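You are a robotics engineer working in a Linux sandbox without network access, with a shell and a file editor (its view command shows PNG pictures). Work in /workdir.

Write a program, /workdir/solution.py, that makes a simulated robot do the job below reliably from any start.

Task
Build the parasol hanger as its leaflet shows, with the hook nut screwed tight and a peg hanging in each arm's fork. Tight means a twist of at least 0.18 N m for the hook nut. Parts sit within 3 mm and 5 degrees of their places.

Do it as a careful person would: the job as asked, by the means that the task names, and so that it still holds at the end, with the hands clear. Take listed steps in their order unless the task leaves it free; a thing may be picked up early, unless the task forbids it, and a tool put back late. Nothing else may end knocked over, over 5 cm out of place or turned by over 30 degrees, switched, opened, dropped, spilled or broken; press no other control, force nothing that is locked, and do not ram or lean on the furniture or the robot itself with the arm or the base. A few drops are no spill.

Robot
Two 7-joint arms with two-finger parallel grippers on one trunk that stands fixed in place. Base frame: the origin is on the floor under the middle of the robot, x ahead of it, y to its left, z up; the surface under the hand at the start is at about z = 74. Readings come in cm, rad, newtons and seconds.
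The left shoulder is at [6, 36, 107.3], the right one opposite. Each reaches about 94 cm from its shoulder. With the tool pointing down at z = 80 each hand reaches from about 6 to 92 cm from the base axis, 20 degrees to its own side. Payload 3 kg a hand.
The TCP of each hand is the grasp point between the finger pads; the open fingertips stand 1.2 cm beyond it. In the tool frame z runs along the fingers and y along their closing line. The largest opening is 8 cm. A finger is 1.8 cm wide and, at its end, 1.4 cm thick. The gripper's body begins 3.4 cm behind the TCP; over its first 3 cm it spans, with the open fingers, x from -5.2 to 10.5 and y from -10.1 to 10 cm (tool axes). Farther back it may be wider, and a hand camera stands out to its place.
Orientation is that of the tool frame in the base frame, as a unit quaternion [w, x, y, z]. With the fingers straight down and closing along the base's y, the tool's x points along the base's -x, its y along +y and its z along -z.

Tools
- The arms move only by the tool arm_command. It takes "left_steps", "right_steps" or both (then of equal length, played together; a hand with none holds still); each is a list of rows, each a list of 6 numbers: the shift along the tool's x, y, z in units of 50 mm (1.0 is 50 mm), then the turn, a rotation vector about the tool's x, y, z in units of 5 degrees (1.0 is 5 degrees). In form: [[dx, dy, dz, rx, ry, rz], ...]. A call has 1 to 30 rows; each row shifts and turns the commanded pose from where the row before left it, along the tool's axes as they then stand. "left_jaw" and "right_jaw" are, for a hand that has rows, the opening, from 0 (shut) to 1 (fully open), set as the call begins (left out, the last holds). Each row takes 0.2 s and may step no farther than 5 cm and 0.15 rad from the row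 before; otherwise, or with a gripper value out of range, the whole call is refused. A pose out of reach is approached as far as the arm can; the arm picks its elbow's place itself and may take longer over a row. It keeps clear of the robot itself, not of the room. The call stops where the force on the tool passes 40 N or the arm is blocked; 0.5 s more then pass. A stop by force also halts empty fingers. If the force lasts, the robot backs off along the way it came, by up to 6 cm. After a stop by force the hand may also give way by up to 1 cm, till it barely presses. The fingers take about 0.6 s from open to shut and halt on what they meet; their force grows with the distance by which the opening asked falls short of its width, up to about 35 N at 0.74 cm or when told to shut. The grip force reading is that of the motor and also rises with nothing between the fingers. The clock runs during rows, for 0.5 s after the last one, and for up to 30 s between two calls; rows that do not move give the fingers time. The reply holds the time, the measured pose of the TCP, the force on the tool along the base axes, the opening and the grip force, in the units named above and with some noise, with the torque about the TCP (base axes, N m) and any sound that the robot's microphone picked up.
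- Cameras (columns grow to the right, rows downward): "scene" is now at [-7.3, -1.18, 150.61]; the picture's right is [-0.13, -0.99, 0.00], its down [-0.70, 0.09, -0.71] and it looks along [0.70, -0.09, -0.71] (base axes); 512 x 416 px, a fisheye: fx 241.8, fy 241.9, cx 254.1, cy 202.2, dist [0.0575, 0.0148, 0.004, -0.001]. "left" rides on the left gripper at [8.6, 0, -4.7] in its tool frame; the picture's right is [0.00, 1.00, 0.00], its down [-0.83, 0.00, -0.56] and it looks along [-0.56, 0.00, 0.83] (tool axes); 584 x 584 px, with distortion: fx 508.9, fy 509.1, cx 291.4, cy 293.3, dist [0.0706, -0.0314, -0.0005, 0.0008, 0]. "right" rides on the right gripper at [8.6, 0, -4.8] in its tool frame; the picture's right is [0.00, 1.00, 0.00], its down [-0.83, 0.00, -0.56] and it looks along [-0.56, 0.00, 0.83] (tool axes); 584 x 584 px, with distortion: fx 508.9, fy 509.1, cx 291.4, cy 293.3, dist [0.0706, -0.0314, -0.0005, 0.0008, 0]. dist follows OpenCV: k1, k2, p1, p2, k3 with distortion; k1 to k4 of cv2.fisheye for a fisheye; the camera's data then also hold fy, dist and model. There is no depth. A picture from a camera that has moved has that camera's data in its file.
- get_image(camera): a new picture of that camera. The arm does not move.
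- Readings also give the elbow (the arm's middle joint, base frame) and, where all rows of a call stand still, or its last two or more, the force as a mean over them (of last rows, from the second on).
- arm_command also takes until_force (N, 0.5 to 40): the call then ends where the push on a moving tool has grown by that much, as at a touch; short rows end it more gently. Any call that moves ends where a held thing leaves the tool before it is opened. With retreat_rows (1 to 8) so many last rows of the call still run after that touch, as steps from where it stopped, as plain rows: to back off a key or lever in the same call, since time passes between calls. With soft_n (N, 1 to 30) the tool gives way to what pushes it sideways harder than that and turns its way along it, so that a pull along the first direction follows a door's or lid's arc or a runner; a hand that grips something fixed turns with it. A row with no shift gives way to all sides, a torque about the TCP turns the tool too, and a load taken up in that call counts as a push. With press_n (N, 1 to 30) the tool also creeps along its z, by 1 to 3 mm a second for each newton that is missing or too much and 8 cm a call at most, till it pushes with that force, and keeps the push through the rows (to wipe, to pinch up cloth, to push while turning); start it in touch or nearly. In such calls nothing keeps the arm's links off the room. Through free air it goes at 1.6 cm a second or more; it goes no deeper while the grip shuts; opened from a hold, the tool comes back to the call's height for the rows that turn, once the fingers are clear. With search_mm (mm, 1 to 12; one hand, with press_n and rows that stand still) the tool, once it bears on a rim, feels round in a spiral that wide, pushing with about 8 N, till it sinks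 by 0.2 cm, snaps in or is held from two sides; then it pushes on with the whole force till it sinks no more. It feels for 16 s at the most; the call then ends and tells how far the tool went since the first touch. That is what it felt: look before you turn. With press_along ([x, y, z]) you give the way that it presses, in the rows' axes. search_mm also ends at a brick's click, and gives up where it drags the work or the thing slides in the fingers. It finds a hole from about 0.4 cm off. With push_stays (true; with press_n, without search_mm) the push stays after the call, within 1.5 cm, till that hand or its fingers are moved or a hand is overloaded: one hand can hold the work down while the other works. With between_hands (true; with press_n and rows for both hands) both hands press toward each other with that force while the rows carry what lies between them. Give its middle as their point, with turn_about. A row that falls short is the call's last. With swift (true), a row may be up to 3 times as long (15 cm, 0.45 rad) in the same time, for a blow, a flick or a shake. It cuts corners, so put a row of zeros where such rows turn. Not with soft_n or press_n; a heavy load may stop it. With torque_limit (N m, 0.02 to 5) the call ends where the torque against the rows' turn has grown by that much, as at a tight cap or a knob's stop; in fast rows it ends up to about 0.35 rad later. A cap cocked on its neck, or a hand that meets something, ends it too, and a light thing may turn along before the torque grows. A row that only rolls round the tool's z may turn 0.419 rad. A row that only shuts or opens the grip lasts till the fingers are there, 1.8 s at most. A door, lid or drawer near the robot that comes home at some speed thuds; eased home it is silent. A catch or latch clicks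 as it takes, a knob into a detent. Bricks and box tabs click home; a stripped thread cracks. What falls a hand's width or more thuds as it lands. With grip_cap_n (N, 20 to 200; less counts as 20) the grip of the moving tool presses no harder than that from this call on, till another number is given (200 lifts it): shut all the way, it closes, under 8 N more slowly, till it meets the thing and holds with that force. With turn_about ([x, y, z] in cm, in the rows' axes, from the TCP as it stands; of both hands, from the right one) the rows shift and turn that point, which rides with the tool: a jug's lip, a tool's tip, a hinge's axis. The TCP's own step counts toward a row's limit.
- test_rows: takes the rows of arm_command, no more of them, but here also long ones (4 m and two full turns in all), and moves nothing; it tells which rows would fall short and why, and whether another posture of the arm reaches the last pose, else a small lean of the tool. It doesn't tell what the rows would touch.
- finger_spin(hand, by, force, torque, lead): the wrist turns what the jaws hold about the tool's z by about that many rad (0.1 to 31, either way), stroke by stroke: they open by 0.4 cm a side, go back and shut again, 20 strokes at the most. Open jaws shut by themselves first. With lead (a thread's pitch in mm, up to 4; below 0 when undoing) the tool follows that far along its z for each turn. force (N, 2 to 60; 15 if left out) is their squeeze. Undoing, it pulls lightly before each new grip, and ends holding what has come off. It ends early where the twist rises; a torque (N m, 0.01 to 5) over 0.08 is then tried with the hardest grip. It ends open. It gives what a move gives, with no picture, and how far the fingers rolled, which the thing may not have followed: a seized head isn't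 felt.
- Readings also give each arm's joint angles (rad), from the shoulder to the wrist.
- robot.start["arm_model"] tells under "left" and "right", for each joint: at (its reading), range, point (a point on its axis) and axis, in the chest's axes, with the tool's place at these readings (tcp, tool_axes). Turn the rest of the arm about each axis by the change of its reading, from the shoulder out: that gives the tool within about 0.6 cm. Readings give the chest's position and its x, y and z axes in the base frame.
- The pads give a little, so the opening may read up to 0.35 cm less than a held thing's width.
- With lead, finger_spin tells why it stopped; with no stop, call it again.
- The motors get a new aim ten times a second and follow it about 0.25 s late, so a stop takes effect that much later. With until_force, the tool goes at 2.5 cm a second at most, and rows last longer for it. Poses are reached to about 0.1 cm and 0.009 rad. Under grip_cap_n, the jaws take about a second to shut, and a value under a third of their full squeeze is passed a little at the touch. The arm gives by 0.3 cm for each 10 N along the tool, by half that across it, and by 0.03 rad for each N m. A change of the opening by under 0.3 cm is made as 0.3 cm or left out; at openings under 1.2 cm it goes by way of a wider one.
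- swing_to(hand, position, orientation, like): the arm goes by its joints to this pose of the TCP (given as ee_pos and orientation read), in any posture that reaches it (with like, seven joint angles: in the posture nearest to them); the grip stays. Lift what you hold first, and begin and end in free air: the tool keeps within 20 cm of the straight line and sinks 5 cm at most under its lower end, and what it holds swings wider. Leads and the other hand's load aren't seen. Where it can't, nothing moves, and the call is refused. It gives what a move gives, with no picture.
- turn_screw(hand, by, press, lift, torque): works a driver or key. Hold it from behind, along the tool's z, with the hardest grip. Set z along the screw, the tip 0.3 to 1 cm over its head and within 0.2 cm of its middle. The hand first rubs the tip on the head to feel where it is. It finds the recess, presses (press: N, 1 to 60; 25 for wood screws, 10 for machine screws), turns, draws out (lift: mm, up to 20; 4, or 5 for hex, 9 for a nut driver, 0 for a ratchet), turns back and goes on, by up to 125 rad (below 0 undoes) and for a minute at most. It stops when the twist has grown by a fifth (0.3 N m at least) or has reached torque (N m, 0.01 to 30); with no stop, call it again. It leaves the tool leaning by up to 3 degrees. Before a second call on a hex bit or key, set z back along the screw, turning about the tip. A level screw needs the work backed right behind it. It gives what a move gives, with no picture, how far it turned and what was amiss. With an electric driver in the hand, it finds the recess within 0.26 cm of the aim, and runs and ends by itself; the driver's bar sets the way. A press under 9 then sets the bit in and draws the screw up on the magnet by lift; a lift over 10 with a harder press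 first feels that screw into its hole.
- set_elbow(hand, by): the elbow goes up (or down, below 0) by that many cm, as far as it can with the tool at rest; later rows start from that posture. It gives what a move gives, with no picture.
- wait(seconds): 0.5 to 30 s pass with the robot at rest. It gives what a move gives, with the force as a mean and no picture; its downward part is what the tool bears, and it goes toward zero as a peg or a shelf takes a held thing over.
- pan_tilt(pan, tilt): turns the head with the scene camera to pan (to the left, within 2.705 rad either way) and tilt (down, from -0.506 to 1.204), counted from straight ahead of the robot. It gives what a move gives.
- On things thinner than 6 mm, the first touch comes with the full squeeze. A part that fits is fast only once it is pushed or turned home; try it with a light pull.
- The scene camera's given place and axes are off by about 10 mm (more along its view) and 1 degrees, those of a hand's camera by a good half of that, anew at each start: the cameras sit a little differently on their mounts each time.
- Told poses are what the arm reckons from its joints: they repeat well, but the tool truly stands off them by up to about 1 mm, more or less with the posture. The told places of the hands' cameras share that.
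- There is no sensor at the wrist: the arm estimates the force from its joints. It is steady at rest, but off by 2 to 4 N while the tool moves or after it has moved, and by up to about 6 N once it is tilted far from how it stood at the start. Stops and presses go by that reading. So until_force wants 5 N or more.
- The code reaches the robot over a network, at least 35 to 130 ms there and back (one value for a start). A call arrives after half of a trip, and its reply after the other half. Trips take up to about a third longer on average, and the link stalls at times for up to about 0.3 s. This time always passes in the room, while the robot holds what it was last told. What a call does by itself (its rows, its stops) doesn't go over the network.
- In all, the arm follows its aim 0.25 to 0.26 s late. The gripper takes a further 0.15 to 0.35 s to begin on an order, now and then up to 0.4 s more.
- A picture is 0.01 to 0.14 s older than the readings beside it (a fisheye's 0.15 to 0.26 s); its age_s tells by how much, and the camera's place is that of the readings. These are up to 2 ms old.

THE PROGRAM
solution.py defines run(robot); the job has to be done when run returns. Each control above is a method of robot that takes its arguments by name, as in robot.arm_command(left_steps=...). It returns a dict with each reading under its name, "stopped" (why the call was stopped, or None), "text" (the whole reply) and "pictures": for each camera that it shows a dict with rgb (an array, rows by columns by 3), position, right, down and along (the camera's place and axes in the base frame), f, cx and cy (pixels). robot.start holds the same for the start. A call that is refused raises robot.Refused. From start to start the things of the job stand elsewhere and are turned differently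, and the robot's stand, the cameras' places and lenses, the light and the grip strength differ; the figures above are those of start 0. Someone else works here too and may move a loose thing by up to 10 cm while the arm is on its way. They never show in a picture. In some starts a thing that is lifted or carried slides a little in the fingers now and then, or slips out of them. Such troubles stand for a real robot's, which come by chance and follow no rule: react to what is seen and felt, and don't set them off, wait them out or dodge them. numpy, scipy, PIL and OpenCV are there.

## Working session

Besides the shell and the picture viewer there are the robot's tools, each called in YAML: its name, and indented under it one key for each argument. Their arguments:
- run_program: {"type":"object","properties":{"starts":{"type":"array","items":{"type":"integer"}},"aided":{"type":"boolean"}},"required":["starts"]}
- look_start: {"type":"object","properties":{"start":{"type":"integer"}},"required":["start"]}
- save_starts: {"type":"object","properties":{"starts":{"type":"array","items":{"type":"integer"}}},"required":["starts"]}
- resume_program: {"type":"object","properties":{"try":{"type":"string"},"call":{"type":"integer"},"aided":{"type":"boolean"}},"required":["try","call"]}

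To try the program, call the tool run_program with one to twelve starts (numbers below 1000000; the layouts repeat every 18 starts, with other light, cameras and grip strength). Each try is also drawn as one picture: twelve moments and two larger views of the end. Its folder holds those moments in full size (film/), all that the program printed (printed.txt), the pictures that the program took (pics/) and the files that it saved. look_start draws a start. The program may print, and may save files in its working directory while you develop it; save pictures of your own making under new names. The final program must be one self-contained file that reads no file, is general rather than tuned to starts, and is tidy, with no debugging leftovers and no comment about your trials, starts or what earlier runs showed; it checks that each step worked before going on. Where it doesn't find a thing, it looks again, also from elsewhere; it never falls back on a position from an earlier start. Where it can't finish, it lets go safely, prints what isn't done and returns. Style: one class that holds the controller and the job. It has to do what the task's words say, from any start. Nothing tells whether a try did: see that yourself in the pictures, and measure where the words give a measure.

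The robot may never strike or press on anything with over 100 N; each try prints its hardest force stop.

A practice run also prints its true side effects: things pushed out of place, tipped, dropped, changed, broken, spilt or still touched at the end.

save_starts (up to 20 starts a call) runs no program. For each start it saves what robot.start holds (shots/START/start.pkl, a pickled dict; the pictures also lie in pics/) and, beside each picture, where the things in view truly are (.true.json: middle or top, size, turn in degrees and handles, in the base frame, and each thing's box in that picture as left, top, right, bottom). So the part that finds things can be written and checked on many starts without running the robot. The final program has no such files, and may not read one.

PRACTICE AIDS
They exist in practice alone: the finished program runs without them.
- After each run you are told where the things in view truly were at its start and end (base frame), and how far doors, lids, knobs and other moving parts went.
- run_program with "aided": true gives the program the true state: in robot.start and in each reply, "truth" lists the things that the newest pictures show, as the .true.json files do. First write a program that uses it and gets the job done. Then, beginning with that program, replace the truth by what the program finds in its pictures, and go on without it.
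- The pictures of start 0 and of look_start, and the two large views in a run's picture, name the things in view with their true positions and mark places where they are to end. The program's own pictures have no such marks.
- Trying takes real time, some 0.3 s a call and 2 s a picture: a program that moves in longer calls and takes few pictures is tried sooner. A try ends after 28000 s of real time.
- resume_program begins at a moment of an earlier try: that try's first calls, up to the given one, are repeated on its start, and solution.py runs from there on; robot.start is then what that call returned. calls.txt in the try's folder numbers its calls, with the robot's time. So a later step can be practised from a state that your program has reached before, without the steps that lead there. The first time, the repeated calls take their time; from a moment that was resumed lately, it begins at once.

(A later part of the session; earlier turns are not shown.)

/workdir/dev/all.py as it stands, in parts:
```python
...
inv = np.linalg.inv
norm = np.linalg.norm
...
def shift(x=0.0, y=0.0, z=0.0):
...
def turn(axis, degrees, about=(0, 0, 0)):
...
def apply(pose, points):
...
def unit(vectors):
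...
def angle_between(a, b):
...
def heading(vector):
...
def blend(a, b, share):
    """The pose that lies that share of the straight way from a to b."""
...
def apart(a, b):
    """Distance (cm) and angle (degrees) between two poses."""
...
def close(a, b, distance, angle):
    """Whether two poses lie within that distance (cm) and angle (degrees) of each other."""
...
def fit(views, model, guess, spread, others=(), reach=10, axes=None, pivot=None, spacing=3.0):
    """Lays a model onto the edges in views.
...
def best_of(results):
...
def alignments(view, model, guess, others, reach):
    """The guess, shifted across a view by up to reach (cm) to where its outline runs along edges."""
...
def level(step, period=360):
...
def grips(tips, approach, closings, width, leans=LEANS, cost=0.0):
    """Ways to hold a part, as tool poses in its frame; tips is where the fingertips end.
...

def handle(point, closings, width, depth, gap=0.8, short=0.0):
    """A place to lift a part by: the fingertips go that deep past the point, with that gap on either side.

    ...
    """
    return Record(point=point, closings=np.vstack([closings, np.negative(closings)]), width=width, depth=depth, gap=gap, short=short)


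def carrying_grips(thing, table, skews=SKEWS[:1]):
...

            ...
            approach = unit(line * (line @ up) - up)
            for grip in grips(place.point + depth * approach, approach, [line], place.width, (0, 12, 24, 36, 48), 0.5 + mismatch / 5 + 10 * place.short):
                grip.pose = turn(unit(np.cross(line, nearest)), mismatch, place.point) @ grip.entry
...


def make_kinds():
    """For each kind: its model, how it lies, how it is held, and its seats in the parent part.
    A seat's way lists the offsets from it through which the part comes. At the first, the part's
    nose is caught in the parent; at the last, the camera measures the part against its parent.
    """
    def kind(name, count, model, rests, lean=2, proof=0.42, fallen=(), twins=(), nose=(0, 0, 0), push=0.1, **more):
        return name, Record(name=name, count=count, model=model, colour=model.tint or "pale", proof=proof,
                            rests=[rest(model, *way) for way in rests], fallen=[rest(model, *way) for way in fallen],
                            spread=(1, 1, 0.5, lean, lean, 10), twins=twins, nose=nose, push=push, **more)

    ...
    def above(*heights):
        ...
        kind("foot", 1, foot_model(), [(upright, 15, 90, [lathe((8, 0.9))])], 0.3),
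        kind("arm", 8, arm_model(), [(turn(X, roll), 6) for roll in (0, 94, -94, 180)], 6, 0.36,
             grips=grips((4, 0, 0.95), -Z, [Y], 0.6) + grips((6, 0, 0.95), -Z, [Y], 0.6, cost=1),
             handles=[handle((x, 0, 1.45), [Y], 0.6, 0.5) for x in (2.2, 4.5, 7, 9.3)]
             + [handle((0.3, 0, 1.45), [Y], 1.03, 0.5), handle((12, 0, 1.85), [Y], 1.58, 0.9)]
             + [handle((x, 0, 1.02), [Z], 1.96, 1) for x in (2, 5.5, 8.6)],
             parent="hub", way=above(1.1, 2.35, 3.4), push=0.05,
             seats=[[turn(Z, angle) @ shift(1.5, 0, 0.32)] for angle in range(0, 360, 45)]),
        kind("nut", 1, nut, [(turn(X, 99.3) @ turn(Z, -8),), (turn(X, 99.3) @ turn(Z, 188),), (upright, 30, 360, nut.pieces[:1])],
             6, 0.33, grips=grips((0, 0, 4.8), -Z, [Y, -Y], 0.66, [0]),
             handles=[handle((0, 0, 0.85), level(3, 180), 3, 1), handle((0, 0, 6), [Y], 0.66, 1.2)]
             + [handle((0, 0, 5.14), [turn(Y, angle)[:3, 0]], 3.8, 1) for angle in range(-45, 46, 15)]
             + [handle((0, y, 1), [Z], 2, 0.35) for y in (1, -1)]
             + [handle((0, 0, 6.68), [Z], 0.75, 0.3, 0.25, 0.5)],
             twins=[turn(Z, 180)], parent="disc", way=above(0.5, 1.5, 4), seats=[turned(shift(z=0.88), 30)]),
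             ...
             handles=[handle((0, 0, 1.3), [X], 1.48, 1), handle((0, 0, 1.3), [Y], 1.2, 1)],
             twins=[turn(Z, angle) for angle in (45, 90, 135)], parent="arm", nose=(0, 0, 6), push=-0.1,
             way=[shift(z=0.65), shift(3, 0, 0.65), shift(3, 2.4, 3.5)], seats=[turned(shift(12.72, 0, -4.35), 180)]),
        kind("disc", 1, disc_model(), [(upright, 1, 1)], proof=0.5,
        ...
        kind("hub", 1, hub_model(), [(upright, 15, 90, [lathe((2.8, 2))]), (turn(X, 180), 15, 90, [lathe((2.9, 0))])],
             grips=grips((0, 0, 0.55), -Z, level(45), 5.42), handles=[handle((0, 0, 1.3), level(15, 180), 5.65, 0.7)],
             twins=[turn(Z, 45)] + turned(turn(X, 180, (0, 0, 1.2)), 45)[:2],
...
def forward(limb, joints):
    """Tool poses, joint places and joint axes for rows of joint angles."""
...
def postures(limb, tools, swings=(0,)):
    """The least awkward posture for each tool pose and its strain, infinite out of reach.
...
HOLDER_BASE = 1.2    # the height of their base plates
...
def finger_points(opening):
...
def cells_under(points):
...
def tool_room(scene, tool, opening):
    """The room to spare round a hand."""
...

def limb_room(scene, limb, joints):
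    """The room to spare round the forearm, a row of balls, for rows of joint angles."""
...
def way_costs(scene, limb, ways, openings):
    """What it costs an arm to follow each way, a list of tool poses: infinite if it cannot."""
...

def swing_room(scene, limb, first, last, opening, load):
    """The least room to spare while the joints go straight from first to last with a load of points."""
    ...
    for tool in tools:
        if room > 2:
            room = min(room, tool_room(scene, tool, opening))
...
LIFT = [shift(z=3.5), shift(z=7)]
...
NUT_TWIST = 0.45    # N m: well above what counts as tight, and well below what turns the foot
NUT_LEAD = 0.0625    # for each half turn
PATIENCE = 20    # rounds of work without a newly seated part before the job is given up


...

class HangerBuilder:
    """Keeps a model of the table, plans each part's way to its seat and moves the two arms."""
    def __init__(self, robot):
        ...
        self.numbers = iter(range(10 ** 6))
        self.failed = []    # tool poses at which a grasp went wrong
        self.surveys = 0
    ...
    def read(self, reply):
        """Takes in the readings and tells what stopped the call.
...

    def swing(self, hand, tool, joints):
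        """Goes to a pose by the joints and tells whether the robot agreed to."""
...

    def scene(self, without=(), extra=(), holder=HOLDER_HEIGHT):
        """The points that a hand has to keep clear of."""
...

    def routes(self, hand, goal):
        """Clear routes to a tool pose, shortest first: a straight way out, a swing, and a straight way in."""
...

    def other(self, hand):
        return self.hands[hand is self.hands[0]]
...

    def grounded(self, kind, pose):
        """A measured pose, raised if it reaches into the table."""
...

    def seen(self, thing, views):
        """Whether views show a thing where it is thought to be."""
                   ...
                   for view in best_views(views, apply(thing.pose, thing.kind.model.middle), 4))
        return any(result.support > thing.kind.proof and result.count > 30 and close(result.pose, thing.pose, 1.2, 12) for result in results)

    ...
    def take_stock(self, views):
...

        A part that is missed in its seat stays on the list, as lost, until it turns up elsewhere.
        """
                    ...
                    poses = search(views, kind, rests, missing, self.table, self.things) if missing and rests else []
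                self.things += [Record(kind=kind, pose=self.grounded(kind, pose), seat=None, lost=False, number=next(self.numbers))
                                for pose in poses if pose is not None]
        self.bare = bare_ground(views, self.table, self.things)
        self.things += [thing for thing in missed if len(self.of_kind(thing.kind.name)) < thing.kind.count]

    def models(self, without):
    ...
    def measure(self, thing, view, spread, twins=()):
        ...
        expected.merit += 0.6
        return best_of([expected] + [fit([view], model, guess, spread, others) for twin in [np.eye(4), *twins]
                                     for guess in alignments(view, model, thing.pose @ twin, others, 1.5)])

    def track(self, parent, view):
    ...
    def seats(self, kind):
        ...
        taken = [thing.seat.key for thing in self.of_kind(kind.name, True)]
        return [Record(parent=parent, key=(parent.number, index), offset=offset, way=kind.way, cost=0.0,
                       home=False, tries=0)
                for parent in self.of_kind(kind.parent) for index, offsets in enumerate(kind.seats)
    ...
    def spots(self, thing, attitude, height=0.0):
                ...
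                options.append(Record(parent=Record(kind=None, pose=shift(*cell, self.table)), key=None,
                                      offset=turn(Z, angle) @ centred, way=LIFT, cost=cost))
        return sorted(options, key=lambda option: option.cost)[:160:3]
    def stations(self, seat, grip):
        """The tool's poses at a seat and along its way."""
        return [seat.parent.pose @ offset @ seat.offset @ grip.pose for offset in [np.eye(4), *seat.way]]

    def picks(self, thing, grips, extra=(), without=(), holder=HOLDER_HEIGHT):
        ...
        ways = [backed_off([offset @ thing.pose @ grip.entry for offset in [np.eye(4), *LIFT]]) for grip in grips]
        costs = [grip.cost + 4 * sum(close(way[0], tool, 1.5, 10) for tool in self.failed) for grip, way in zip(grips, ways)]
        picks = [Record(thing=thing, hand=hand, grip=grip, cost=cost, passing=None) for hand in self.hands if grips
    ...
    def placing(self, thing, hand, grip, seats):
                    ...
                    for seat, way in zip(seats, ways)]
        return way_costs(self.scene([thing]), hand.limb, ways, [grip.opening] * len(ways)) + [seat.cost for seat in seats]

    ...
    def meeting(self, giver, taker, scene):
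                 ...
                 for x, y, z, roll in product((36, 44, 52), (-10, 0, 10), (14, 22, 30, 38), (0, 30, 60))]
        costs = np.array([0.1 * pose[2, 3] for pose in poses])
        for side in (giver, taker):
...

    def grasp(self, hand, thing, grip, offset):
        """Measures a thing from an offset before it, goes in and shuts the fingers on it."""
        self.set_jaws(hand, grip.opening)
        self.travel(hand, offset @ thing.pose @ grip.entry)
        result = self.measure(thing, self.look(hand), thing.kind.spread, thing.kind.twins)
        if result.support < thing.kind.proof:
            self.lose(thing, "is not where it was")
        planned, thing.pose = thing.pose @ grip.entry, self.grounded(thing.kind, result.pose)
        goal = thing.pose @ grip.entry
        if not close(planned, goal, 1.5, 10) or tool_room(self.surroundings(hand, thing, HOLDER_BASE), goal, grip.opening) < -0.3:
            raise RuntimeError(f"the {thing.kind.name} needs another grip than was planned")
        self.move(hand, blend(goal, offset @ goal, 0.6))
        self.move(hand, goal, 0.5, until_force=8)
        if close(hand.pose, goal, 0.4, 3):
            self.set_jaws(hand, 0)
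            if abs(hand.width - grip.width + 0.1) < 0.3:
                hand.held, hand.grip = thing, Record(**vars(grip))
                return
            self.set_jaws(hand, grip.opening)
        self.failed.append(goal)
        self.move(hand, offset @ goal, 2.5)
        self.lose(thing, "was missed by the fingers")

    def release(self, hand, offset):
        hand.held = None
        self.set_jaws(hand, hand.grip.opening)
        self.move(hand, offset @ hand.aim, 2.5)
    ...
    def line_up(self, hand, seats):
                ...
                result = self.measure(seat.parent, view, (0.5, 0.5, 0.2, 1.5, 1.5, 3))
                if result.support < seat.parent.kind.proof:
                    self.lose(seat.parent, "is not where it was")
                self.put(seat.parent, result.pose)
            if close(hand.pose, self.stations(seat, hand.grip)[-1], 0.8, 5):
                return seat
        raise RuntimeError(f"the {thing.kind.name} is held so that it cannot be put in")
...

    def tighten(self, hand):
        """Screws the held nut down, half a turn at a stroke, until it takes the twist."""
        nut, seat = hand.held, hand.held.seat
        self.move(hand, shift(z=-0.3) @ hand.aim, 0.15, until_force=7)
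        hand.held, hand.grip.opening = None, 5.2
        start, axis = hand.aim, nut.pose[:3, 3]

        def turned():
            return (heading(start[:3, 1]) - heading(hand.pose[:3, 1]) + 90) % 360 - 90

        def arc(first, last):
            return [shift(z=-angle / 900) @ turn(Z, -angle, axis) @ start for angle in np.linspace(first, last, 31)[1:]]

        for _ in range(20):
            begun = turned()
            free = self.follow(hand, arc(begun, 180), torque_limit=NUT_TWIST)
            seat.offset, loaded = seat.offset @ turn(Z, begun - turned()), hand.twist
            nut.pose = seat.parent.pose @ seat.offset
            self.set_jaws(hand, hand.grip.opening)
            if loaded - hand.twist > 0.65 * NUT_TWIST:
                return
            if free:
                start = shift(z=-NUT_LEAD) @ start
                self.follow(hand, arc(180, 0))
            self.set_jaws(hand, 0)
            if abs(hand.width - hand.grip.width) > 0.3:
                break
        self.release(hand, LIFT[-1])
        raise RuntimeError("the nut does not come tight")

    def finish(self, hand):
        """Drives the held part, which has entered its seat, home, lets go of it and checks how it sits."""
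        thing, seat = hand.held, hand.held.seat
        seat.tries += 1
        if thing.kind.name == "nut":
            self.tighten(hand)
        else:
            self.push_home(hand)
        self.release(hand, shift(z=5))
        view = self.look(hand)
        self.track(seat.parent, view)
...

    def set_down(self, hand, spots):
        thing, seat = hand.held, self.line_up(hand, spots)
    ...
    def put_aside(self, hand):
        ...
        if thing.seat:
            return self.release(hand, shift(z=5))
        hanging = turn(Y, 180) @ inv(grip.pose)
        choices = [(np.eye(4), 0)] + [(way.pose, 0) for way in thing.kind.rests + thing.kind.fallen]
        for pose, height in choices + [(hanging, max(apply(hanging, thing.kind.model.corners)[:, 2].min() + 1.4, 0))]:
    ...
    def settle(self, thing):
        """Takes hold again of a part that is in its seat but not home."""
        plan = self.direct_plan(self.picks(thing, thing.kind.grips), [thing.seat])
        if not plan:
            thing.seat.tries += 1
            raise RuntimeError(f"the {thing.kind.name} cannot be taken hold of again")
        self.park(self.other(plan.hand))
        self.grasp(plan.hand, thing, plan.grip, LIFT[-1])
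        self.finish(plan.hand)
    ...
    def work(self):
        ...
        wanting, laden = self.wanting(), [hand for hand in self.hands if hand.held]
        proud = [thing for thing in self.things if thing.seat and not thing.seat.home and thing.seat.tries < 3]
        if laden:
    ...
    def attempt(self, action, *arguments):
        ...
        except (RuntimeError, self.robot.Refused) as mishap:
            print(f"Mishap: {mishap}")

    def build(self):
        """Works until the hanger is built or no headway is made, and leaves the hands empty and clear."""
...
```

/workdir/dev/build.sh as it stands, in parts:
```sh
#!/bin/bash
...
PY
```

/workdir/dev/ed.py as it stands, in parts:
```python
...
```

```bash
cd /workdir; cat > /tmp/r.py <<'E'
exec(open('/workdir/dev/state.py').read())
def dev(limb,a,b):
    T=forward(limb,np.linspace(a,b,40))[0][:,:3,3]; d=unit(T[-1]-T[0]); t=np.clip((T-T[0])@d,0,norm(T[-1]-T[0]))
    return round(norm(T-T[0]-t[:,None]*d,axis=1).max(),1), round(min(T[0,2],T[-1,2])-T[:,2].min(),1)
o=Fake.swing_to
def sw(s,hand,position,orientation,like):
    print('  swing',hand,s.T[hand][:3,3].round(),np.round(position),'dev,sink',dev(s.L[hand],s.q[hand],np.array(like)),s.q[hand].round(1),np.round(like,1)); return o(s,hand,position,orientation,like)
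Fake.swing_to=sw
for run,c in (('018_start13',844),('018_start13',1288),('018_start14',926),('018_start14',786),('018_start11',None),('018_start0',None),('018_start2',None)):
    cs=sorted(int(f.split('_')[-1][:-4]) for f in glob.glob(f'runs/{run}/state_*'))
    c=c or max(x for x in cs if x<={'018_start11':463,'018_start0':96,'018_start2':400}[run])
    b=load(run,c); print(run,c,b.wanting()[0]); b.add(b.wanting()[0]); print(b.out)
E
python3 /tmp/r.py; dev/lg 018_start11 455 470 150 | grep -E "swing|^>"| uniq -c; dev/lg 018_start0 94 100 150 | grep -E "swing|^>" | uniq -c
```

```text
0.8314647674560547
018_start13 844 peg
  swing right [ 61. -18.  98.] [ 80. -41.  89.] dev,sink (np.float64(3.2), np.float64(0.0)) [ 0.3  0.2 -0.   2.1 -0.   0.9 -0.4] [-0.2  0.9  0.1  1.2  0.3  1.2  1.2]
  swing right [ 80. -41. 102.] [ 80.   3. 104.] dev,sink (np.float64(3.5), np.float64(0.6)) [-0.2  0.8  0.1  1.1  0.3  1.4  1.2] [ 0.2  0.9  0.4  1.  -0.3  1.  -3.4]
['', 'peR2']
018_start13 1288 peg
  swing right [ 81. -19.  98.] [ 81. -30.  93.] dev,sink (np.float64(2.2), np.float64(0.1)) [ 0.3  0.7 -0.1  1.4 -0.4  0.9 -1.8] [-0.2  0.7  0.2  1.5  0.7  0.8  1.4]
  swing right [ 82. -28. 103.] [ 81.  -2. 106.] dev,sink (np.float64(3.3), np.float64(1.8)) [-0.1  0.6  0.1  1.4  0.7  1.   1.6] [ 0.7  0.8 -0.2  1.1 -0.6  1.  -1.8]
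['', 'peR10']
018_start14 926 peg
  swing right [ 60. -18.  98.] [ 69. -20.  90.] dev,sink (np.float64(0.8), np.float64(0.0)) [ 0.3  0.2  0.   2.1 -0.   0.9 -1. ] [-0.   0.6  0.1  1.7  0.7  1.1  1. ]
  swing right [ 69. -20.  90.] [ 75. -15. 104.] dev,sink (np.float64(4.1), np.float64(0.1)) [-0.   0.6  0.1  1.7  0.7  1.1  1. ] [ 0.4  0.3 -0.1  1.8 -0.8  0.5 -1.9]
['', 'peR12']
018_start14 786 peg
  swing right [ 50. -13.  98.] [ 74. -22.  98.] dev,sink (np.float64(1.6), np.float64(0.0)) [ 0.5 -0.   0.   2.3 -0.   0.8 -0.2] [ 0.3  0.5 -0.2  1.7  0.5  0.9  1.7]
  swing right [ 74. -22.  98.] [ 78.  -2. 105.] dev,sink (np.float64(0.9), np.float64(0.0)) [ 0.3  0.5 -0.2  1.7  0.5  0.9  1.7] [ 0.5  0.7 -0.   1.2 -0.2  0.9 -2.6]
['', 'peR3']
018_start11 452 nut
  swing left [61.  1. 98.] [71. 42. 91.] dev,sink (np.float64(4.0), np.float64(0.4)) [ 0.5  0.3  0.   2.1 -0.1  0.4 -3. ] [ 0.5  0.6 -0.7  1.8  0.5  0.9  1.8]
  swing left [71. 42. 83.] [ 52.  10. 104.] dev,sink (np.float64(3.5), np.float64(0.0)) [ 0.4  0.7 -0.6  1.8  0.6  0.8  1.8] [ 0.3 -0.1 -0.   2.4  1.1  0.9 -2. ]
  swing right [ 28. -50. 116.] [ 52.   1. 104.] dev,sink (np.float64(10.2), np.float64(0.0)) [-0.6 -1.   0.   2.6  0.   1.5 -0.6] [ 0.5  0.   0.1  2.2  1.2  0.8 -3.3]
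  swing left [ 52.  15. 101.] [ 28.  50. 116.] dev,sink (np.float64(5.6), np.float64(0.0)) [ 0.2 -0.1 -0.   2.4  1.1  1.  -2.1] [-0.6 -1.   0.   2.6  0.   1.5 -0.6]
  swing right [52.  6. 99.] [ 61.   1. 102.] dev,sink (np.float64(2.0), np.float64(0.0)) [ 0.5  0.2  0.2  2.2  1.3  0.6 -3.4] [ 0.6  0.4 -0.   1.7 -0.   1.1 -2.6]
['', 'nuL>1']
018_start0 50 post
  swing left [ 62.   4. 107.] [81. 15. 96.] dev,sink (np.float64(1.1), np.float64(0.0)) [0.4 0.2 0.1 1.9 0.7 0.9 1.6] [ 0.2  0.7  0.   1.3 -0.   0.9 -3.2]
  swing left [81. 15. 96.] [ 66.  -4. 101.] dev,sink (np.float64(1.2), np.float64(0.0)) [ 0.2  0.7  0.   1.3 -0.   0.9 -3.2] [ 0.6  0.5 -0.   1.6 -0.1  0.9 -2.5]
['', 'poL0']
018_start2 390 arm
  swing left [62. -4. 96.] [21. -9. 87.] dev,sink (np.float64(5.7), np.float64(0.0)) [ 0.6  0.6  0.   1.5 -0.   1.1 -0.8] [ 1.2  0.1 -0.   2.6 -0.2  0.2 -3. ]
  swing left [21. -9. 91.] [ 52.  10. 100.] dev,sink (np.float64(2.8), np.float64(0.0)) [ 1.3  0.  -0.   2.6 -0.1  0.3 -3. ] [ 0.3 -0.   0.   2.4  1.2  0.8 -0.1]
  swing right [ 28. -50. 116.] [ 49.   2. 102.] dev,sink (np.float64(13.8), np.float64(0.0)) [-0.6 -1.   0.   2.6  0.   1.5 -0.6] [ 2.3 -0.6 -1.6  2.4  0.3  0.3 -3.1]
  swing left [ 52.  15. 101.] [ 28.  50. 116.] dev,sink (np.float64(5.8), np.float64(0.0)) [ 0.3 -0.1 -0.   2.4  1.1  0.9 -0.1] [-0.6 -1.   0.   2.6  0.   1.5 -0.6]
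  swing right [ 49.   7. 101.] [56.  6. 99.] dev,sink (np.float64(21.1), np.float64(0.0)) [ 2.5 -0.7 -1.7  2.3 -0.   0.2 -2.8] [ 0.8  0.4 -0.1  1.7 -0.4  1.1 -1.4]
['', 'arL>1']
      1  #456 840.6 swing l [70.72, 42.3, 86.83] F [0.8, -0.1, -0.9] Tz -0.1 w 4.58 dq 0.01
      1 > hand_over left (12)
     15  REFUSED swing_to it found no way there; nothing moved
      1 > set_down left (54)
      5  REFUSED swing_to it found no way there; nothing moved
      1  #100 236.0 swing l [42.19, -15.98, 83.27] F [-1.3, 0.2, -2.4] Tz 0.08 w 0.0 stopped (left hand): the held thing left the tool; the commanded pose is 
```

```bash
cd /workdir; dev/lg 018_start13 850 925 150 | grep -v -E "REFUSED| r [0-9] " | head -12;  dev/lg 018_start14 795 803 150 | head -14; dev/lg 018_start11 460 473 150 | uniq -c | head -30; python3 - <<'E'
import pickle
s=pickle.load(open('/workdir/shots/0/start.pkl','rb')) if __import__('os').path.exists('/workdir/shots/0/start.pkl') else None
print(s['arm_model']['right']['range'])
E
```

```text
> insert right (8)
 #920 1881.4 swing r [45.08, -25.01, 118.97] F [2.5, 2.3, -0.6] Tz -0.04 w 1.38 dq 0.01
 #921 1887.2 swing r [79.61, 2.98, 103.72] F [1.0, 2.7, -0.2] Tz -0.14 w 1.38 dq 0.03
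 = measure_load peg[81.56 4.77 88.27|-0.2 0.4 44.6] -> fit[81.60 4.94 88.32|-0.2 0.5 54.2] sup 0.65 n310
 = measure arm[72.00 -7.94 89.27|-0.2 0.4 44.5] -> fit[72.11 -7.67 89.29|-1.0 -0.1 43.2] sup 0.67 n26
 #795 1484.7 r 9 {'uf': 8} [73.54, -21.6, 82.66] F [1.0, -1.6, 0.1] Tz 0.03 w 3.25 
 #796 1486.1 r 1 {'right_jaw': 0.0} [73.55, -21.6, 82.66] F [1.1, -1.7, 0.2] Tz 0.04 w 1.36 
 #797 1487.7 r 5 [73.5, -21.49, 89.63] F [-0.8, -0.1, -0.6] Tz -0.11 w 1.36 
> insert right (6)
 #798 1489.2 r 2 [73.42, -21.58, 97.64] F [-1.1, -0.6, -1.2] Tz -0.19 w 1.36 
 REFUSED swing_to it found no way there; nothing moved
 #799 1490.2 r 1 [72.59, -24.14, 97.2] F [-0.5, -1.3, -0.1] Tz -0.03 w 1.36 
 REFUSED swing_to it found no way there; nothing moved
 #800 1497.3 swing r [75.41, -1.72, 104.2] F [0.3, -3.8, 0.1] Tz 0.28 w 1.36 dq 0.05
 #801 1498.2 r 2 [76.79, -1.75, 100.52] F [-0.2, -2.2, 1.9] Tz 0.1 w 1.36 
 #802 1500.7 r 9 {'uf': 10} [78.23, -1.68, 96.73] F [0.1, -2.5, 0.4] Tz 0.12 w 1.36 
      1  #460 846.2 l 1 [70.65, 42.28, 80.04] F [0.6, -0.3, -1.6] Tz -0.09 w 4.58 
      1  #461 848.6 l 9 {'uf': 8} [70.69, 42.33, 75.84] F [0.5, 1.8, -0.3] Tz 0.08 w 4.58 
      1  #462 850.5 l 1 {'left_jaw': 0.0} [70.69, 42.33, 75.86] F [-0.7, 1.3, 1.6] Tz 0.11 w 2.88 
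      1  #463 852.3 l 5 [70.72, 42.29, 82.77] F [1.1, 0.7, -1.4] Tz -0.01 w 2.88 
      1 > hand_over left (12)
      1  = passing_plan (1) -> plan(nut[71.22 41.61 82.73|-101.2 -10.5 37.8] left [0.03 -0.20 0.82|-0.0 81.3 99.0] cost 0.0 ('[0.00 0.00 6.00|180.0 0.0 180.0]
      2  REFUSED swing_to it found no way there; nothing moved
      1  #464 854.6 l 1 [70.73, 42.28, 86.72] F [-0.1, 0.1, -1.2] Tz -0.11 w 2.88 
      3  REFUSED swing_to it found no way there; nothing moved
      1  #465 856.1 l 2 [70.77, 42.34, 90.74] F [0.5, 0.2, -1.8] Tz -0.01 w 2.88 
      2  REFUSED swing_to it found no way there; nothing moved
      1  #466 857.6 l 2 [70.79, 42.35, 82.73] F [-0.5, 1.3, -0.7] Tz 0.01 w 2.88 
      2  REFUSED swing_to it found no way there; nothing moved
      1  #467 859.1 l 3 [70.72, 42.28, 90.73] F [0.1, 0.6, -1.4] Tz -0.15 w 2.88 
      2  REFUSED swing_to it found no way there; nothing moved
      1  #468 860.2 l 1 [70.77, 42.32, 86.81] F [0.3, 1.2, -0.8] Tz -0.11 w 2.88 
      2  REFUSED swing_to it found no way there; nothing moved
      1  #469 861.7 l 3 [70.72, 42.38, 95.71] F [0.3, 1.5, -1.2] Tz -0.19 w 2.88 
      2  REFUSED swing_to it found no way there; nothing moved
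      1  #470 863.5 l 4 [70.75, 42.35, 82.6] F [1.0, 1.5, -1.6] Tz -0.11 w 2.88 
      1  #471 869.2 swing l [52.0, 9.93, 115.04] F [1.4, 1.3, -3.8] Tz -0.23 w 2.88 dq 0.04
      1  #472 871.2 l 7 [51.98, 9.99, 100.02] F [1.2, 1.3, -1.5] Tz -0.05 w 2.88 
      1  #473 873.7 l 9 {'uf': 10} [51.99, 9.97, 95.97] F [0.7, 1.4, -3.0] Tz -0.11 w 2.88 
[[-2.86234, 2.86234], [-1.72788, 1.72788], [-2.86234, 2.86234], [0.10472, 3.03687], [-2.86234, 2.86234], [-0.57596, 3.12414], [-3.64774, 2.07694]]
```

```bash
cd /workdir; cat > dev/extra.py <<'E'
def MAIN(b):
    h=b.hands[1]; l=b.hands[0]; b.park(l)
    def go(h,q):
        T=forward(h.limb,q)[0][0]; ok=b.swing(h,T,np.array(q)); _print(ok,T[:3,3].round(),h.joints.round(1)); return ok
    for hand,A,B in ((h,[-0.2,0.7,0.1,1.0,0.3,1.5,1.2],[0.2,0.85,0.4,1.,-0.3,1.,-3.4]),(h,[-0.1,0.6,0.1,1.4,0.7,1.,1.6],[0.7,0.75,-0.2,1.1,-0.6,1.,-1.8]),(l,[0.4,0.55,-0.6,1.8,0.6,0.9,1.8],[0.3,-0.1,-0.,2.4,1.1,0.9,-2.])):
        A,B=np.array(A),np.array(B); b.park(b.other(hand))
        go(hand,A)
        if not go(hand,B): go(hand,(A+B)/2); go(hand,B)
E
dev/build.sh 4500
```

```text
(no output)
```

run_program:
  starts: [13]
  aided: true

```text
start 13: the program ran to its end; ended at 39 s after 8 calls; force stops 0; side effects: none; picture: runs/019_start13/film.png
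truly, at the start (base frame, cm): parasol post middle [81.2, 3.1, 83.1], turned -178.0 degrees; parasol hub middle [65.3, 28.8, 75.2], turned 5.0 degrees; locking disc middle [91.5, 24.0, 74.4], turned -138.0 degrees; parasol arm middle [52.2, 3.6, 75.1], turned -176.0 degrees; hanging peg middle [77.6, -28.6, 78.6], turned -80.0 degrees; parasol arm middle [78.7, 13.3, 75.1], turned 10.0 degrees; hanging peg middle [78.3, -32.8, 78.6], turned -80.0 degrees; parasol arm middle [65.3, 15.1, 75.9], turned 90.0 degrees; hanging peg middle [79.0, -36.9, 78.6], turned -80.0 degrees; parasol arm middle [53.2, -8.7, 75.1], turned 9.0 degrees; hanging peg middle [79.7, -41.0, 78.6], turned -80.0 degrees; parasol arm middle [59.4, -35.7, 75.9], turned 89.0 degrees; hanging peg middle [81.9, -27.9, 78.6], turned -80.0 degrees; parasol arm middle [40.4, -24.5, 75.1], turned 105.0 degrees; hanging peg middle [82.6, -32.0, 78.6], turned -80.0 degrees; parasol arm middle [67.7, -33.8, 75.9], turned -132.0 degrees
truly, at the end (base frame, cm): parasol post middle [81.2, 3.1, 83.1], turned -178.0 degrees; parasol hub middle [65.3, 28.8, 75.2], turned 5.0 degrees; locking disc middle [91.5, 24.0, 74.4], turned -138.0 degrees; parasol arm middle [52.2, 3.6, 75.1], turned -176.0 degrees; hanging peg middle [77.6, -28.6, 78.6], turned -80.0 degrees; parasol arm middle [78.7, 13.3, 75.1], turned 10.0 degrees; hanging peg middle [78.3, -32.8, 78.6], turned -80.0 degrees; parasol arm middle [65.3, 15.1, 75.9], turned 90.0 degrees; hanging peg middle [79.0, -36.9, 78.6], turned -80.0 degrees; parasol arm middle [53.2, -8.7, 75.1], turned 9.0 degrees; hanging peg middle [79.7, -41.0, 78.6], turned -80.0 degrees; parasol arm middle [59.4, -35.7, 75.9], turned 89.0 degrees; hanging peg middle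 [81.9, -27.9, 78.6], turned -80.0 degrees; parasol arm middle [40.4, -24.5, 75.1], turned 105.0 degrees; hanging peg middle [82.6, -32.0, 78.6], turned -80.0 degrees; parasol arm middle [67.7, -33.8, 75.9], turned -132.0 degrees
True [ 80. -39. 110.] [-0.2  0.7  0.1  1.   0.3  1.5  1.2]
True [ 81.  -1. 105.] [ 0.2  0.9  0.4  1.  -0.3  1.  -3.4]
True [ 82. -29. 104.] [-0.1  0.6  0.1  1.4  0.7  1.   1.6]
True [ 79.   1. 109.] [ 0.7  0.8 -0.1  1.1 -0.6  1.  -1.8]
True [72. 43. 93.] [ 0.4  0.5 -0.6  1.8  0.6  0.9  1.8]
True [ 52.  12. 103.] [ 0.4 -0.1 -0.1  2.4  1.1  0.9 -2. ]
```

```bash
cd /workdir; rm dev/extra.py; cp -r src dev/src_018; cat > /tmp/e.py <<'E'
exec(open('/workdir/dev/ed.py').read())
# kinds
sub('38_kinds','''def handle(point, closings, width, depth, gap=0.8, short=0.0):''','''def handle(point, closings, width, depth, gap=0.8, short=0.0, cost=0.5):''')
sub('38_kinds','''width=width, depth=depth, gap=gap, short=short)''','''width=width, depth=depth, gap=gap, short=short,
                  cost=cost)''')
sub('38_kinds','0.5 + mismatch / 5 + 10 * place.short','place.cost + mismatch / 5')
sub('38_kinds','''[(turn(X, roll), 6) for roll in (0, 94, -94, 180)], 6, 0.36,''','''[(turn(X, roll), 6) for roll in (0, 94, -94)], 6, 0.36, [(turn(X, 180), 6)],''')
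sub('38_kinds','handle((12, 0, 1.85), [Y], 1.58, 0.9)]','handle((12, 0, 1.85), [Y], 1.58, 0.9, cost=3)]')
sub('38_kinds','''             parent="hub", way=above(1.1, 2.35, 3.4), push=0.05,''','''             twins=[turn(X, 180, (0, 0, 1.02))], parent="hub", way=above(1.1, 2.35, 3.4), push=0.05,''')
sub('38_kinds','grips((0, 0, 4.8), -Z, [Y, -Y], 0.66, [0])','grips((0, 0, 5.45), -Z, [Y, -Y], 0.66, [0])')
sub('38_kinds','handle((0, 0, 6), [Y], 0.66, 1.2)]','handle((0, 0, 6.5), [Y], 0.66, 1.1)]')
sub('38_kinds','''[Z], 2, 0.35) for y in (1, -1)]''','''[Z], 2, 0.35, cost=2) for y in (1, -1)]''')
sub('38_kinds','0.75, 0.3, 0.25, 0.5)]','0.75, 0.3, 0.25, 0.5, 5)]')
sub('38_kinds','handle((0, 0, 1.3), level(15, 180), 5.65, 0.7)','handle((0, 0, 1.3), level(15, 180), 5.7, 0.7)')
sub('38_kinds','''parent="arm", nose=(0, 0, 6), push=-0.1,
             way=[shift(z=0.65), shift(3, 0, 0.65), shift(3, 2.4, 3.5)],''','''parent="arm", nose=(0, 0, 6), push=-0.1, aside=3,
             way=[shift(z=0.65), shift(3, 0, 0.65), shift(3, 0, 7.5)],''')
sub('38_kinds','nose=(0, 0, 0), push=0.1, **more):','nose=(0, 0, 0), push=0.1, aside=0, **more):')
sub('38_kinds','nose=nose, push=push, **more)','nose=nose, push=push, aside=aside, **more)')
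sub('38_kinds','''nose is caught in the parent; at the last, the camera measures the part against its parent.
''','''nose is caught in the parent. At the last, or that far aside where the part would hide its seat,
    the camera measures the part against its parent.
''')
# room
cut('45_room','def limb_room','def limb_room','''def meets_holder(scene, tool, opening):
    """Whether the fingertips would come down where a holder's base plate may lie."""
    points = apply(tool, finger_points(opening))
    return np.any((points[:, 2] < scene.table + HOLDER_BASE) & (scene.bare[cells_under(points)] < 0.3))


''')
# builder
sub(B,'''NUT_LEAD = 0.0625    # for each half turn
PATIENCE = 20''','''NUT_LEAD = 0.0625    # for each half turn
NUT_LAG = 10    # degrees by which the fingers run ahead of a nut that resists
PATIENCE = 30''')
sub(B,'''self.failed = []    # tool poses at which a grasp went wrong''','''self.failed = []    # tool poses from which something went wrong''')
cut(B,'    def swing(self','    def scene(','''    def swing(self, hand, tool, joints, splits=3):
        """Goes to a pose by the joints; a swing that the robot finds too wide is made in halves."""
        *xyz, w = Rotation.from_matrix(tool[:3, :3]).as_quat()
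        try:
            reply = self.robot.swing_to(hand=hand.name, position=list(tool[:3, 3]), orientation=[w, *xyz], like=list(joints))
        except self.robot.Refused:
            if not splits:
                raise
            midway = (hand.joints + joints) / 2
            self.swing(hand, forward(hand.limb, midway)[0][0], midway, splits - 1)
            return self.swing(hand, tool, joints, splits - 1)
        hand.aim = tool
        if self.read(reply):
            raise RuntimeError(f"the {hand.name} arm was stopped on its way: {reply['stopped']}")

''')
cut(B,'    def routes(self','    def other(','''    def route(self, hand, goal, margin):
        """The shortest route to a tool pose that keeps a margin: a straight way out, a swing and a straight way in."""
        scene = self.surroundings(hand, hand.held)
        load = apply(inv(hand.grip.pose), hand.held.kind.model.skin[::2]) if hand.held else np.array([(0, 0, -2)])
        outs = self.exits(hand, scene, load, hand.pose, hand.joints)
        for swings in ((0,), (-0.8, -1.6), (0.8, 1.6)):
            (posture,), (cost,) = postures(hand.limb, [goal], swings)
            pairs = product(outs, self.exits(hand, scene, load, goal, posture) if np.isfinite(cost) else [])
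            for (_, out, first), (_, into, last) in sorted(pairs, key=lambda pair: pair[0][0] + pair[1][0]):
                if swing_room(scene, hand.limb, first, last, hand.width, load, margin) > margin:
                    return out, into, last
        return None

    def travel(self, hand, goal):
        """Takes a hand and its load to a tool pose, clear of everything; by way of the open air if it has to."""
        route = self.route(hand, goal, 2)
        if not route:
            open_air = shift(45, 25 * hand.side, self.table + 45) @ turn(Y, 180)
            self.take_route(hand, open_air, self.route(hand, open_air, 2) or self.route(hand, open_air, 0.5))
        self.take_route(hand, goal, route or self.route(hand, goal, 2) or self.route(hand, goal, 0.8))

    def take_route(self, hand, goal, route):
        if not route:
            raise RuntimeError(f"no clear route for the {hand.name} hand")
        out, into, joints = route
        if apart(hand.pose, out)[0] > 1 and not self.move(hand, out):
            raise RuntimeError(f"the {hand.name} hand met something as it drew back")
        self.swing(hand, into, joints)
        length = apart(into, goal)[0]
        if (length > 5 and not self.move(hand, blend(goal, into, 4 / length), 2.5)
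                or length > 1 and not self.move(hand, goal, 0.5, until_force=10)):
            raise RuntimeError(f"the {hand.name} hand met something on its way in")

''')
sub('45_room','def swing_room(scene, limb, first, last, opening, load):','def swing_room(scene, limb, first, last, opening, load, needed):')
sub('45_room','        if room > 2:','        if room > needed:')
cut(B,'    def grounded(','    def seen(','''    def grounded(self, kind, pose, way=-Z):
        """A measured pose, slid along a way onto the table if it comes nearer to it than any holder would let it."""
        gap = apply(pose, kind.model.corners)[:, 2].min() - self.table
        return shift(*(-gap * way / min(way[2], -0.5))) @ pose if gap < 0.42 else pose

''')
sub(B,'''        return best_of([expected] + [fit([view], model, guess, spread, others) for twin in [np.eye(4), *twins]
                                     for guess in alignments(view, model, thing.pose @ twin, others, 1.5)])
''','''        best = best_of([expected] + [fit([view], model, guess, spread, others) for twin in [np.eye(4), *twins]
                                     for guess in alignments(view, model, thing.pose @ twin, others, 1.5)])
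        return best if best.support > 1.3 * thing.kind.proof else best_of([best, fit([view], model, best.pose, spread, others, reach=14)])
''')
open('/tmp/done','w')
E
python3 /tmp/e.py; cat > dev/refit.py <<'E'
"""refit.py KIND RUN... : runs measure() again on the dumped views"""
exec(open('/workdir/dev/util.py').read()); K=make_kinds()
b=HangerBuilder.__new__(HangerBuilder); b.table=74.05
for run in sys.argv[2:]:
    d=dump_of(run); out=[]
    for f in d['fits']:
        k=K[f['kind']]; pick=not f['held'] and tuple(f['spread'])==k.spread
        if f['held'] or not eval(sys.argv[1]): continue
        v=view_from(d['views'][f['views'][0]]); b.things=[Record(kind=K[n],pose=T,lost=False) for n,T in f['others']]
        r=b.measure(Record(kind=k,pose=f['before']),v,f['spread'],k.twins if pick else ())
        if abs(r.support-f['support'])>.03 or not close(r.pose,f['pose'],.1,2): out.append('%d %s %.2f>%.2f (%.2f %.0f)'%(f['call'],k.name,f['support'],r.support,*apart(r.pose,f['pose'])))
    print(run,'; '.join(out),flush=True)
E
export OMP_NUM_THREADS=1 OPENBLAS_NUM_THREADS=1; (python3 dev/refit.py "(pick and k.name=='arm') or (f['support']<1.3*k.proof and f['support']>.1)" 018_start{0,1,2,9} &  python3 dev/refit.py "(pick and k.name=='arm') or (f['support']<1.3*k.proof and f['support']>.1)" 018_start{11,13,14,16}; wait)
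```

```text
018_start0 786 nut 0.27>0.32 (0.06 2); 921 nut 0.33>0.34 (0.03 5)
018_start11 732 nut 0.26>0.32 (0.18 4)
018_start1 436 hub 0.37>0.64 (0.13 3)
018_start13 325 nut 0.39>0.36 (0.00 0)
018_start2 408 arm 0.85>0.78 (0.01 0)
018_start14 379 arm 0.26>0.26 (1.86 171); 484 arm 0.76>0.71 (0.01 0)
018_start9 318 arm 0.79>0.81 (1.86 180); 340 arm 0.65>0.73 (1.53 178); 345 arm 0.68>0.88 (2.11 180); 357 arm 0.44>0.54 (3.95 179)
018_start16 927 nut 0.33>0.37 (0.05 3)
```

```bash
cd /workdir; cat > /tmp/e.py <<'E'
exec(open('/workdir/dev/ed.py').read())
sub(B,'''        return any(result.support > thing.kind.proof and result.count > 30 and close(result.pose, thing.pose, 1.2, 12) for result in results)''',
'''        return any(result.count > 30 and agrees(result, thing) for result in results)''')
sub(B,'''class HangerBuilder:''','''def agrees(result, thing):
    """Whether a fit shows a thing about where it is thought to be."""
    return (result.support > thing.kind.proof and apart(result.pose, thing.pose)[0] < 1.5
            and angle_between(result.pose[:3, 2], thing.pose[:3, 2]) < 15)


class HangerBuilder:''')
sub(B,'''        A part that is missed in its seat stays on the list, as lost, until it turns up elsewhere.''',
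'''        A part that is missed in its seat stays on the list until it turns up elsewhere. It counts as
        lost, but for every third time: what is nowhere else may be in its seat after all.''')
sub(B,'''        self.things += [thing for thing in missed if len(self.of_kind(thing.kind.name)) < thing.kind.count]
''','''        for thing in missed:
            if len(self.of_kind(thing.kind.name)) < thing.kind.count:
                self.things.append(thing)
                thing.misses += 1
                thing.lost = thing.misses % 3 > 0
''')
sub(B,'seat=None, lost=False, number=next(self.numbers))','seat=None, lost=False, misses=0,\n                                       number=next(self.numbers))')
sub(B,'''way=kind.way, cost=0.0,
                       home=False, tries=0)''','''way=kind.way, aside=kind.aside,
                       cost=0.0, home=False, tries=0)''')
sub(B,'way=LIFT, cost=cost))','way=LIFT, aside=0, cost=cost))')
sub(B,'''        return [seat.parent.pose @ offset @ seat.offset @ grip.pose for offset in [np.eye(4), *seat.way]]
''','''        poses = [seat.parent.pose @ offset @ seat.offset @ grip.pose for offset in [np.eye(4), *seat.way]]
        return poses + [shift(*(-seat.aside * unit(poses[-1][:2, 0]))) @ poses[-1]] if seat.aside else poses

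    def setbacks(self, tool):
        """What it costs to try again from a tool pose with the fingers as they stood when something went wrong."""
        return 4 * sum(apart(tool, other)[0] < 1.5 and abs(tool[:3, 1] @ other[:3, 1]) > 0.94 for other in self.failed)
''')
sub(B,'''        costs = [grip.cost + 4 * sum(close(way[0], tool, 1.5, 10) for tool in self.failed) for grip, way in zip(grips, ways)]''',
'''        costs = [grip.cost + self.setbacks(way[-3]) + 3 * meets_holder(scene, way[0], grip.opening) for grip, way in zip(grips, ways)]''')
sub(B,'''        return way_costs(self.scene([thing]), hand.limb, ways, [grip.opening] * len(ways)) + [seat.cost for seat in seats]''',
'''        costs = [seat.cost + self.setbacks(way[-3]) for seat, way in zip(seats, ways)]
        return costs + way_costs(self.scene([thing]), hand.limb, ways, [grip.opening] * len(ways))''')
sub(B,'''        costs = np.array([0.1 * pose[2, 3] for pose in poses])''','''        costs = np.array([0.1 * pose[2, 3] + self.setbacks(pose @ giver.grip.pose) + self.setbacks(pose @ taker.grip.pose @ shift(z=-7))
                          for pose in poses])''')
sub(B,'''        route = self.route(hand, goal, 2)
''','''        self.goal, route = goal, self.route(hand, goal, 2)
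''')
sub(B,'''        self.failed = []    # tool poses from which something went wrong
''','''        self.goal, self.failed = np.eye(4), []    # the end of the latest route, and those after which something went wrong
''')
sub(B,'''            print(f"Mishap: {mishap}")
''','''            print(f"Mishap: {mishap}")
            self.failed.append(self.goal)
''')
cut(B,'    def grasp(','    def release(','''    def grasp(self, hand, thing, grip, offset):
        """Measures a thing from an offset before it, goes in and shuts the fingers on it."""
        kind, free = thing.kind, thing is not self.other(hand).held
        self.set_jaws(hand, grip.opening)
        self.travel(hand, offset @ thing.pose @ grip.entry)
        view = self.look(hand)
        result = self.measure(thing, view, kind.spread, kind.twins if free else ())
        if result.support < kind.proof:
            self.lose(thing, "is not where it was")
        planned = thing.pose @ grip.entry
        thing.pose = self.grounded(kind, result.pose, unit(apply(result.pose, kind.model.middle) - view.camera[:3, 3]))
        goal = thing.pose @ grip.entry
        if not close(planned, goal, 1.5, 10) or tool_room(self.surroundings(hand, thing, HOLDER_BASE), goal, grip.opening) < -0.3:
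            raise RuntimeError(f"the {kind.name} needs another grip than was planned")
        self.move(hand, blend(goal, offset @ goal, 0.6))
        self.move(hand, goal, 0.5, until_force=8)
        if close(hand.pose, goal, 0.4, 3):
            self.set_jaws(hand, 0)
            if -0.42 < hand.width - grip.width < 0.32:
                hand.held, hand.grip = thing, Record(**vars(grip))
                return
            self.set_jaws(hand, grip.opening)
        self.move(hand, offset @ goal, 2.5)
        self.lose(thing, "was missed by the fingers")

''')
sub(B,'''                if result.support < seat.parent.kind.proof:
                    self.lose(seat.parent, "is not where it was")
                self.put(seat.parent, result.pose)
''','''                if result.support < seat.parent.kind.proof:
                    self.lose(seat.parent, "is not where it was")
                self.put(seat.parent, result.pose)
                seat.axis = result.pose[:3, 3]
''')
cut(B,'    def tighten(','    def set_down(','''    def tighten(self, hand):
        """Screws the held nut down, half a turn at a stroke, until its twist stops the hand twice running."""
        nut, seat = hand.held, hand.held.seat
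        self.move(hand, shift(z=-0.2) @ hand.aim, 0.1, until_force=7)
        hand.held, hand.grip.opening = None, 5.2
        start, axis, stops = hand.aim, nut.pose[:3, 3], 0

        def turned():
            return (heading(start[:3, 1]) - heading(hand.pose[:3, 1]) + 90) % 360 - 90

        def arc(last):
            angles = np.linspace(turned(), last, int(abs(last - turned()) / (2 if stops else 6.1)) + 2)[1:31]
            return [shift(z=-NUT_LEAD * angle / 180) @ turn(Z, -angle, axis) @ start for angle in angles]

        for _ in range(20):
            begun = turned()
            stops = 0 if self.follow(hand, arc(180), torque_limit=NUT_TWIST) else stops + 1
            reached = turned() - NUT_LAG * (stops > 0)
            seat.offset = seat.offset @ turn(Z, begun - reached)
            nut.pose = seat.parent.pose @ seat.offset
            self.set_jaws(hand, hand.grip.opening)
            if stops == 2:
                return
            if turned() > 170 and not stops:
                reached, axis, hand.aim = 0, seat.axis, hand.pose
                start = shift(*(axis - start[:3, 3])[:2], -NUT_LEAD) @ start
            self.follow(hand, arc(reached))
            self.set_jaws(hand, 0)
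            if abs(hand.width - hand.grip.width) > 0.4:
                break
        self.release(hand, LIFT[-1])
        raise RuntimeError("the nut does not come tight")

    def finish(self, hand):
        """Drives the held part, which has entered its seat, home, lets go of it and checks how it sits."""
        thing, seat = hand.held, hand.held.seat
        if thing.kind.name == "nut":
            self.tighten(hand)
        else:
            self.push_home(hand)
        self.release(hand, shift(z=5))
        view = self.look(hand)
        self.track(seat.parent, view)
        self.confirm(thing, view)
        sideways, upward, angle = self.misplacement(thing, seat)
        seat.home = max(sideways, upward) < (0.3 if thing.kind.name == "peg" else 0.45) and (angle < 5 or thing.kind.name == "nut")
        if thing.kind.name == "nut":
            seat.offset = shift(*seat.offset[:3, 3]) @ turn(Z, heading((inv(seat.parent.pose) @ thing.pose)[:3, 0]))

    def confirm(self, thing, view):
        """Checks that a part which the hand has just left has stayed."""
        result = self.measure(thing, view, (0.3, 0.3, 0.3, 3, 3, 8))
        if not agrees(result, thing):
            self.lose(thing, "did not stay where it was put")
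        self.put(thing, self.grounded(thing.kind, result.pose))

''')
sub(B,'''            return self.release(hand, shift(z=5))
''','''            return self.release(hand, shift(z=5))
        self.park(self.other(hand))
''')
sub(B,'''        plan = self.direct_plan(self.picks(thing, thing.kind.grips), [thing.seat])
        if not plan:
            thing.seat.tries += 1
''','''        thing.seat.tries += 1
        plan = self.direct_plan(self.picks(thing, thing.kind.grips), [thing.seat])
        if not plan:
''')
sub(B,'thing.seat.tries < 3]','thing.seat.tries < 2]')
E
python3 /tmp/e.py; grep -n "routes\|\.swing(\|swing_room" dev/*.py | grep -v "all.py\|src_"; grep -n "def insert" -A22 src/60_builder.py
```

```text
dev/plan.py:36:        if detour and not next(s.routes(h,g),None): dump(s,f'/tmp/route{n}.pkl',(h.name,g))
dev/route.py:8:    print(' room at in',[round(swing_room(sc,h.limb,e[2],e[2],h.width,load),1) for e in e2],'out',[round(swing_room(sc,h.limb,e[2],e[2],h.width,load),1) for e in e1])
dev/route.py:9:    print(' best swing',max(swing_room(sc,h.limb,a[2],e[2],h.width,load) for a in e1 for e in e2))
dev/state.py:15:    print(' room at in',[round(swing_room(sc,h.limb,e[2],e[2],h.width,load),1) for e in e2],'out',[round(swing_room(sc,h.limb,e[2],e[2],h.width,load),1) for e in e1])
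dev/state.py:17:    print(' best swing',max(swing_room(sc,h.limb,a[2],e[2],h.width,load) for a in e1 for e in e2))
583:    def insert(self, hand, seats):
584-        """Puts the held part into one of the seats; where it snags, draws it back and lines it up anew."""
585-        thing = hand.held
586-        for _ in range(4):
587-            seat = self.line_up(hand, seats)
588-            _, *way = self.stations(seat, hand.grip)
589-            for station in way[-2::-1]:
590-                if not self.move(hand, station, 0.4, until_force=8):
591-                    break
592-            caught = self.caught(hand, seat)
593-            if not caught and thing.kind.name != "peg":
594-                self.feel(hand)
595-                caught = self.caught(hand, seat)
596-            if caught:
597-                thing.seat = seat
598-                return self.finish(hand)
599-            for station in way[1:]:
600-                self.move(hand, station, 0.5)
601-        raise RuntimeError(f"the {thing.kind.name} does not go in")
602-
603-    def push_home(self, hand):
604-        """Takes the held part the rest of the way into its seat."""
605-        thing, seat = hand.held, hand.held.seat
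```

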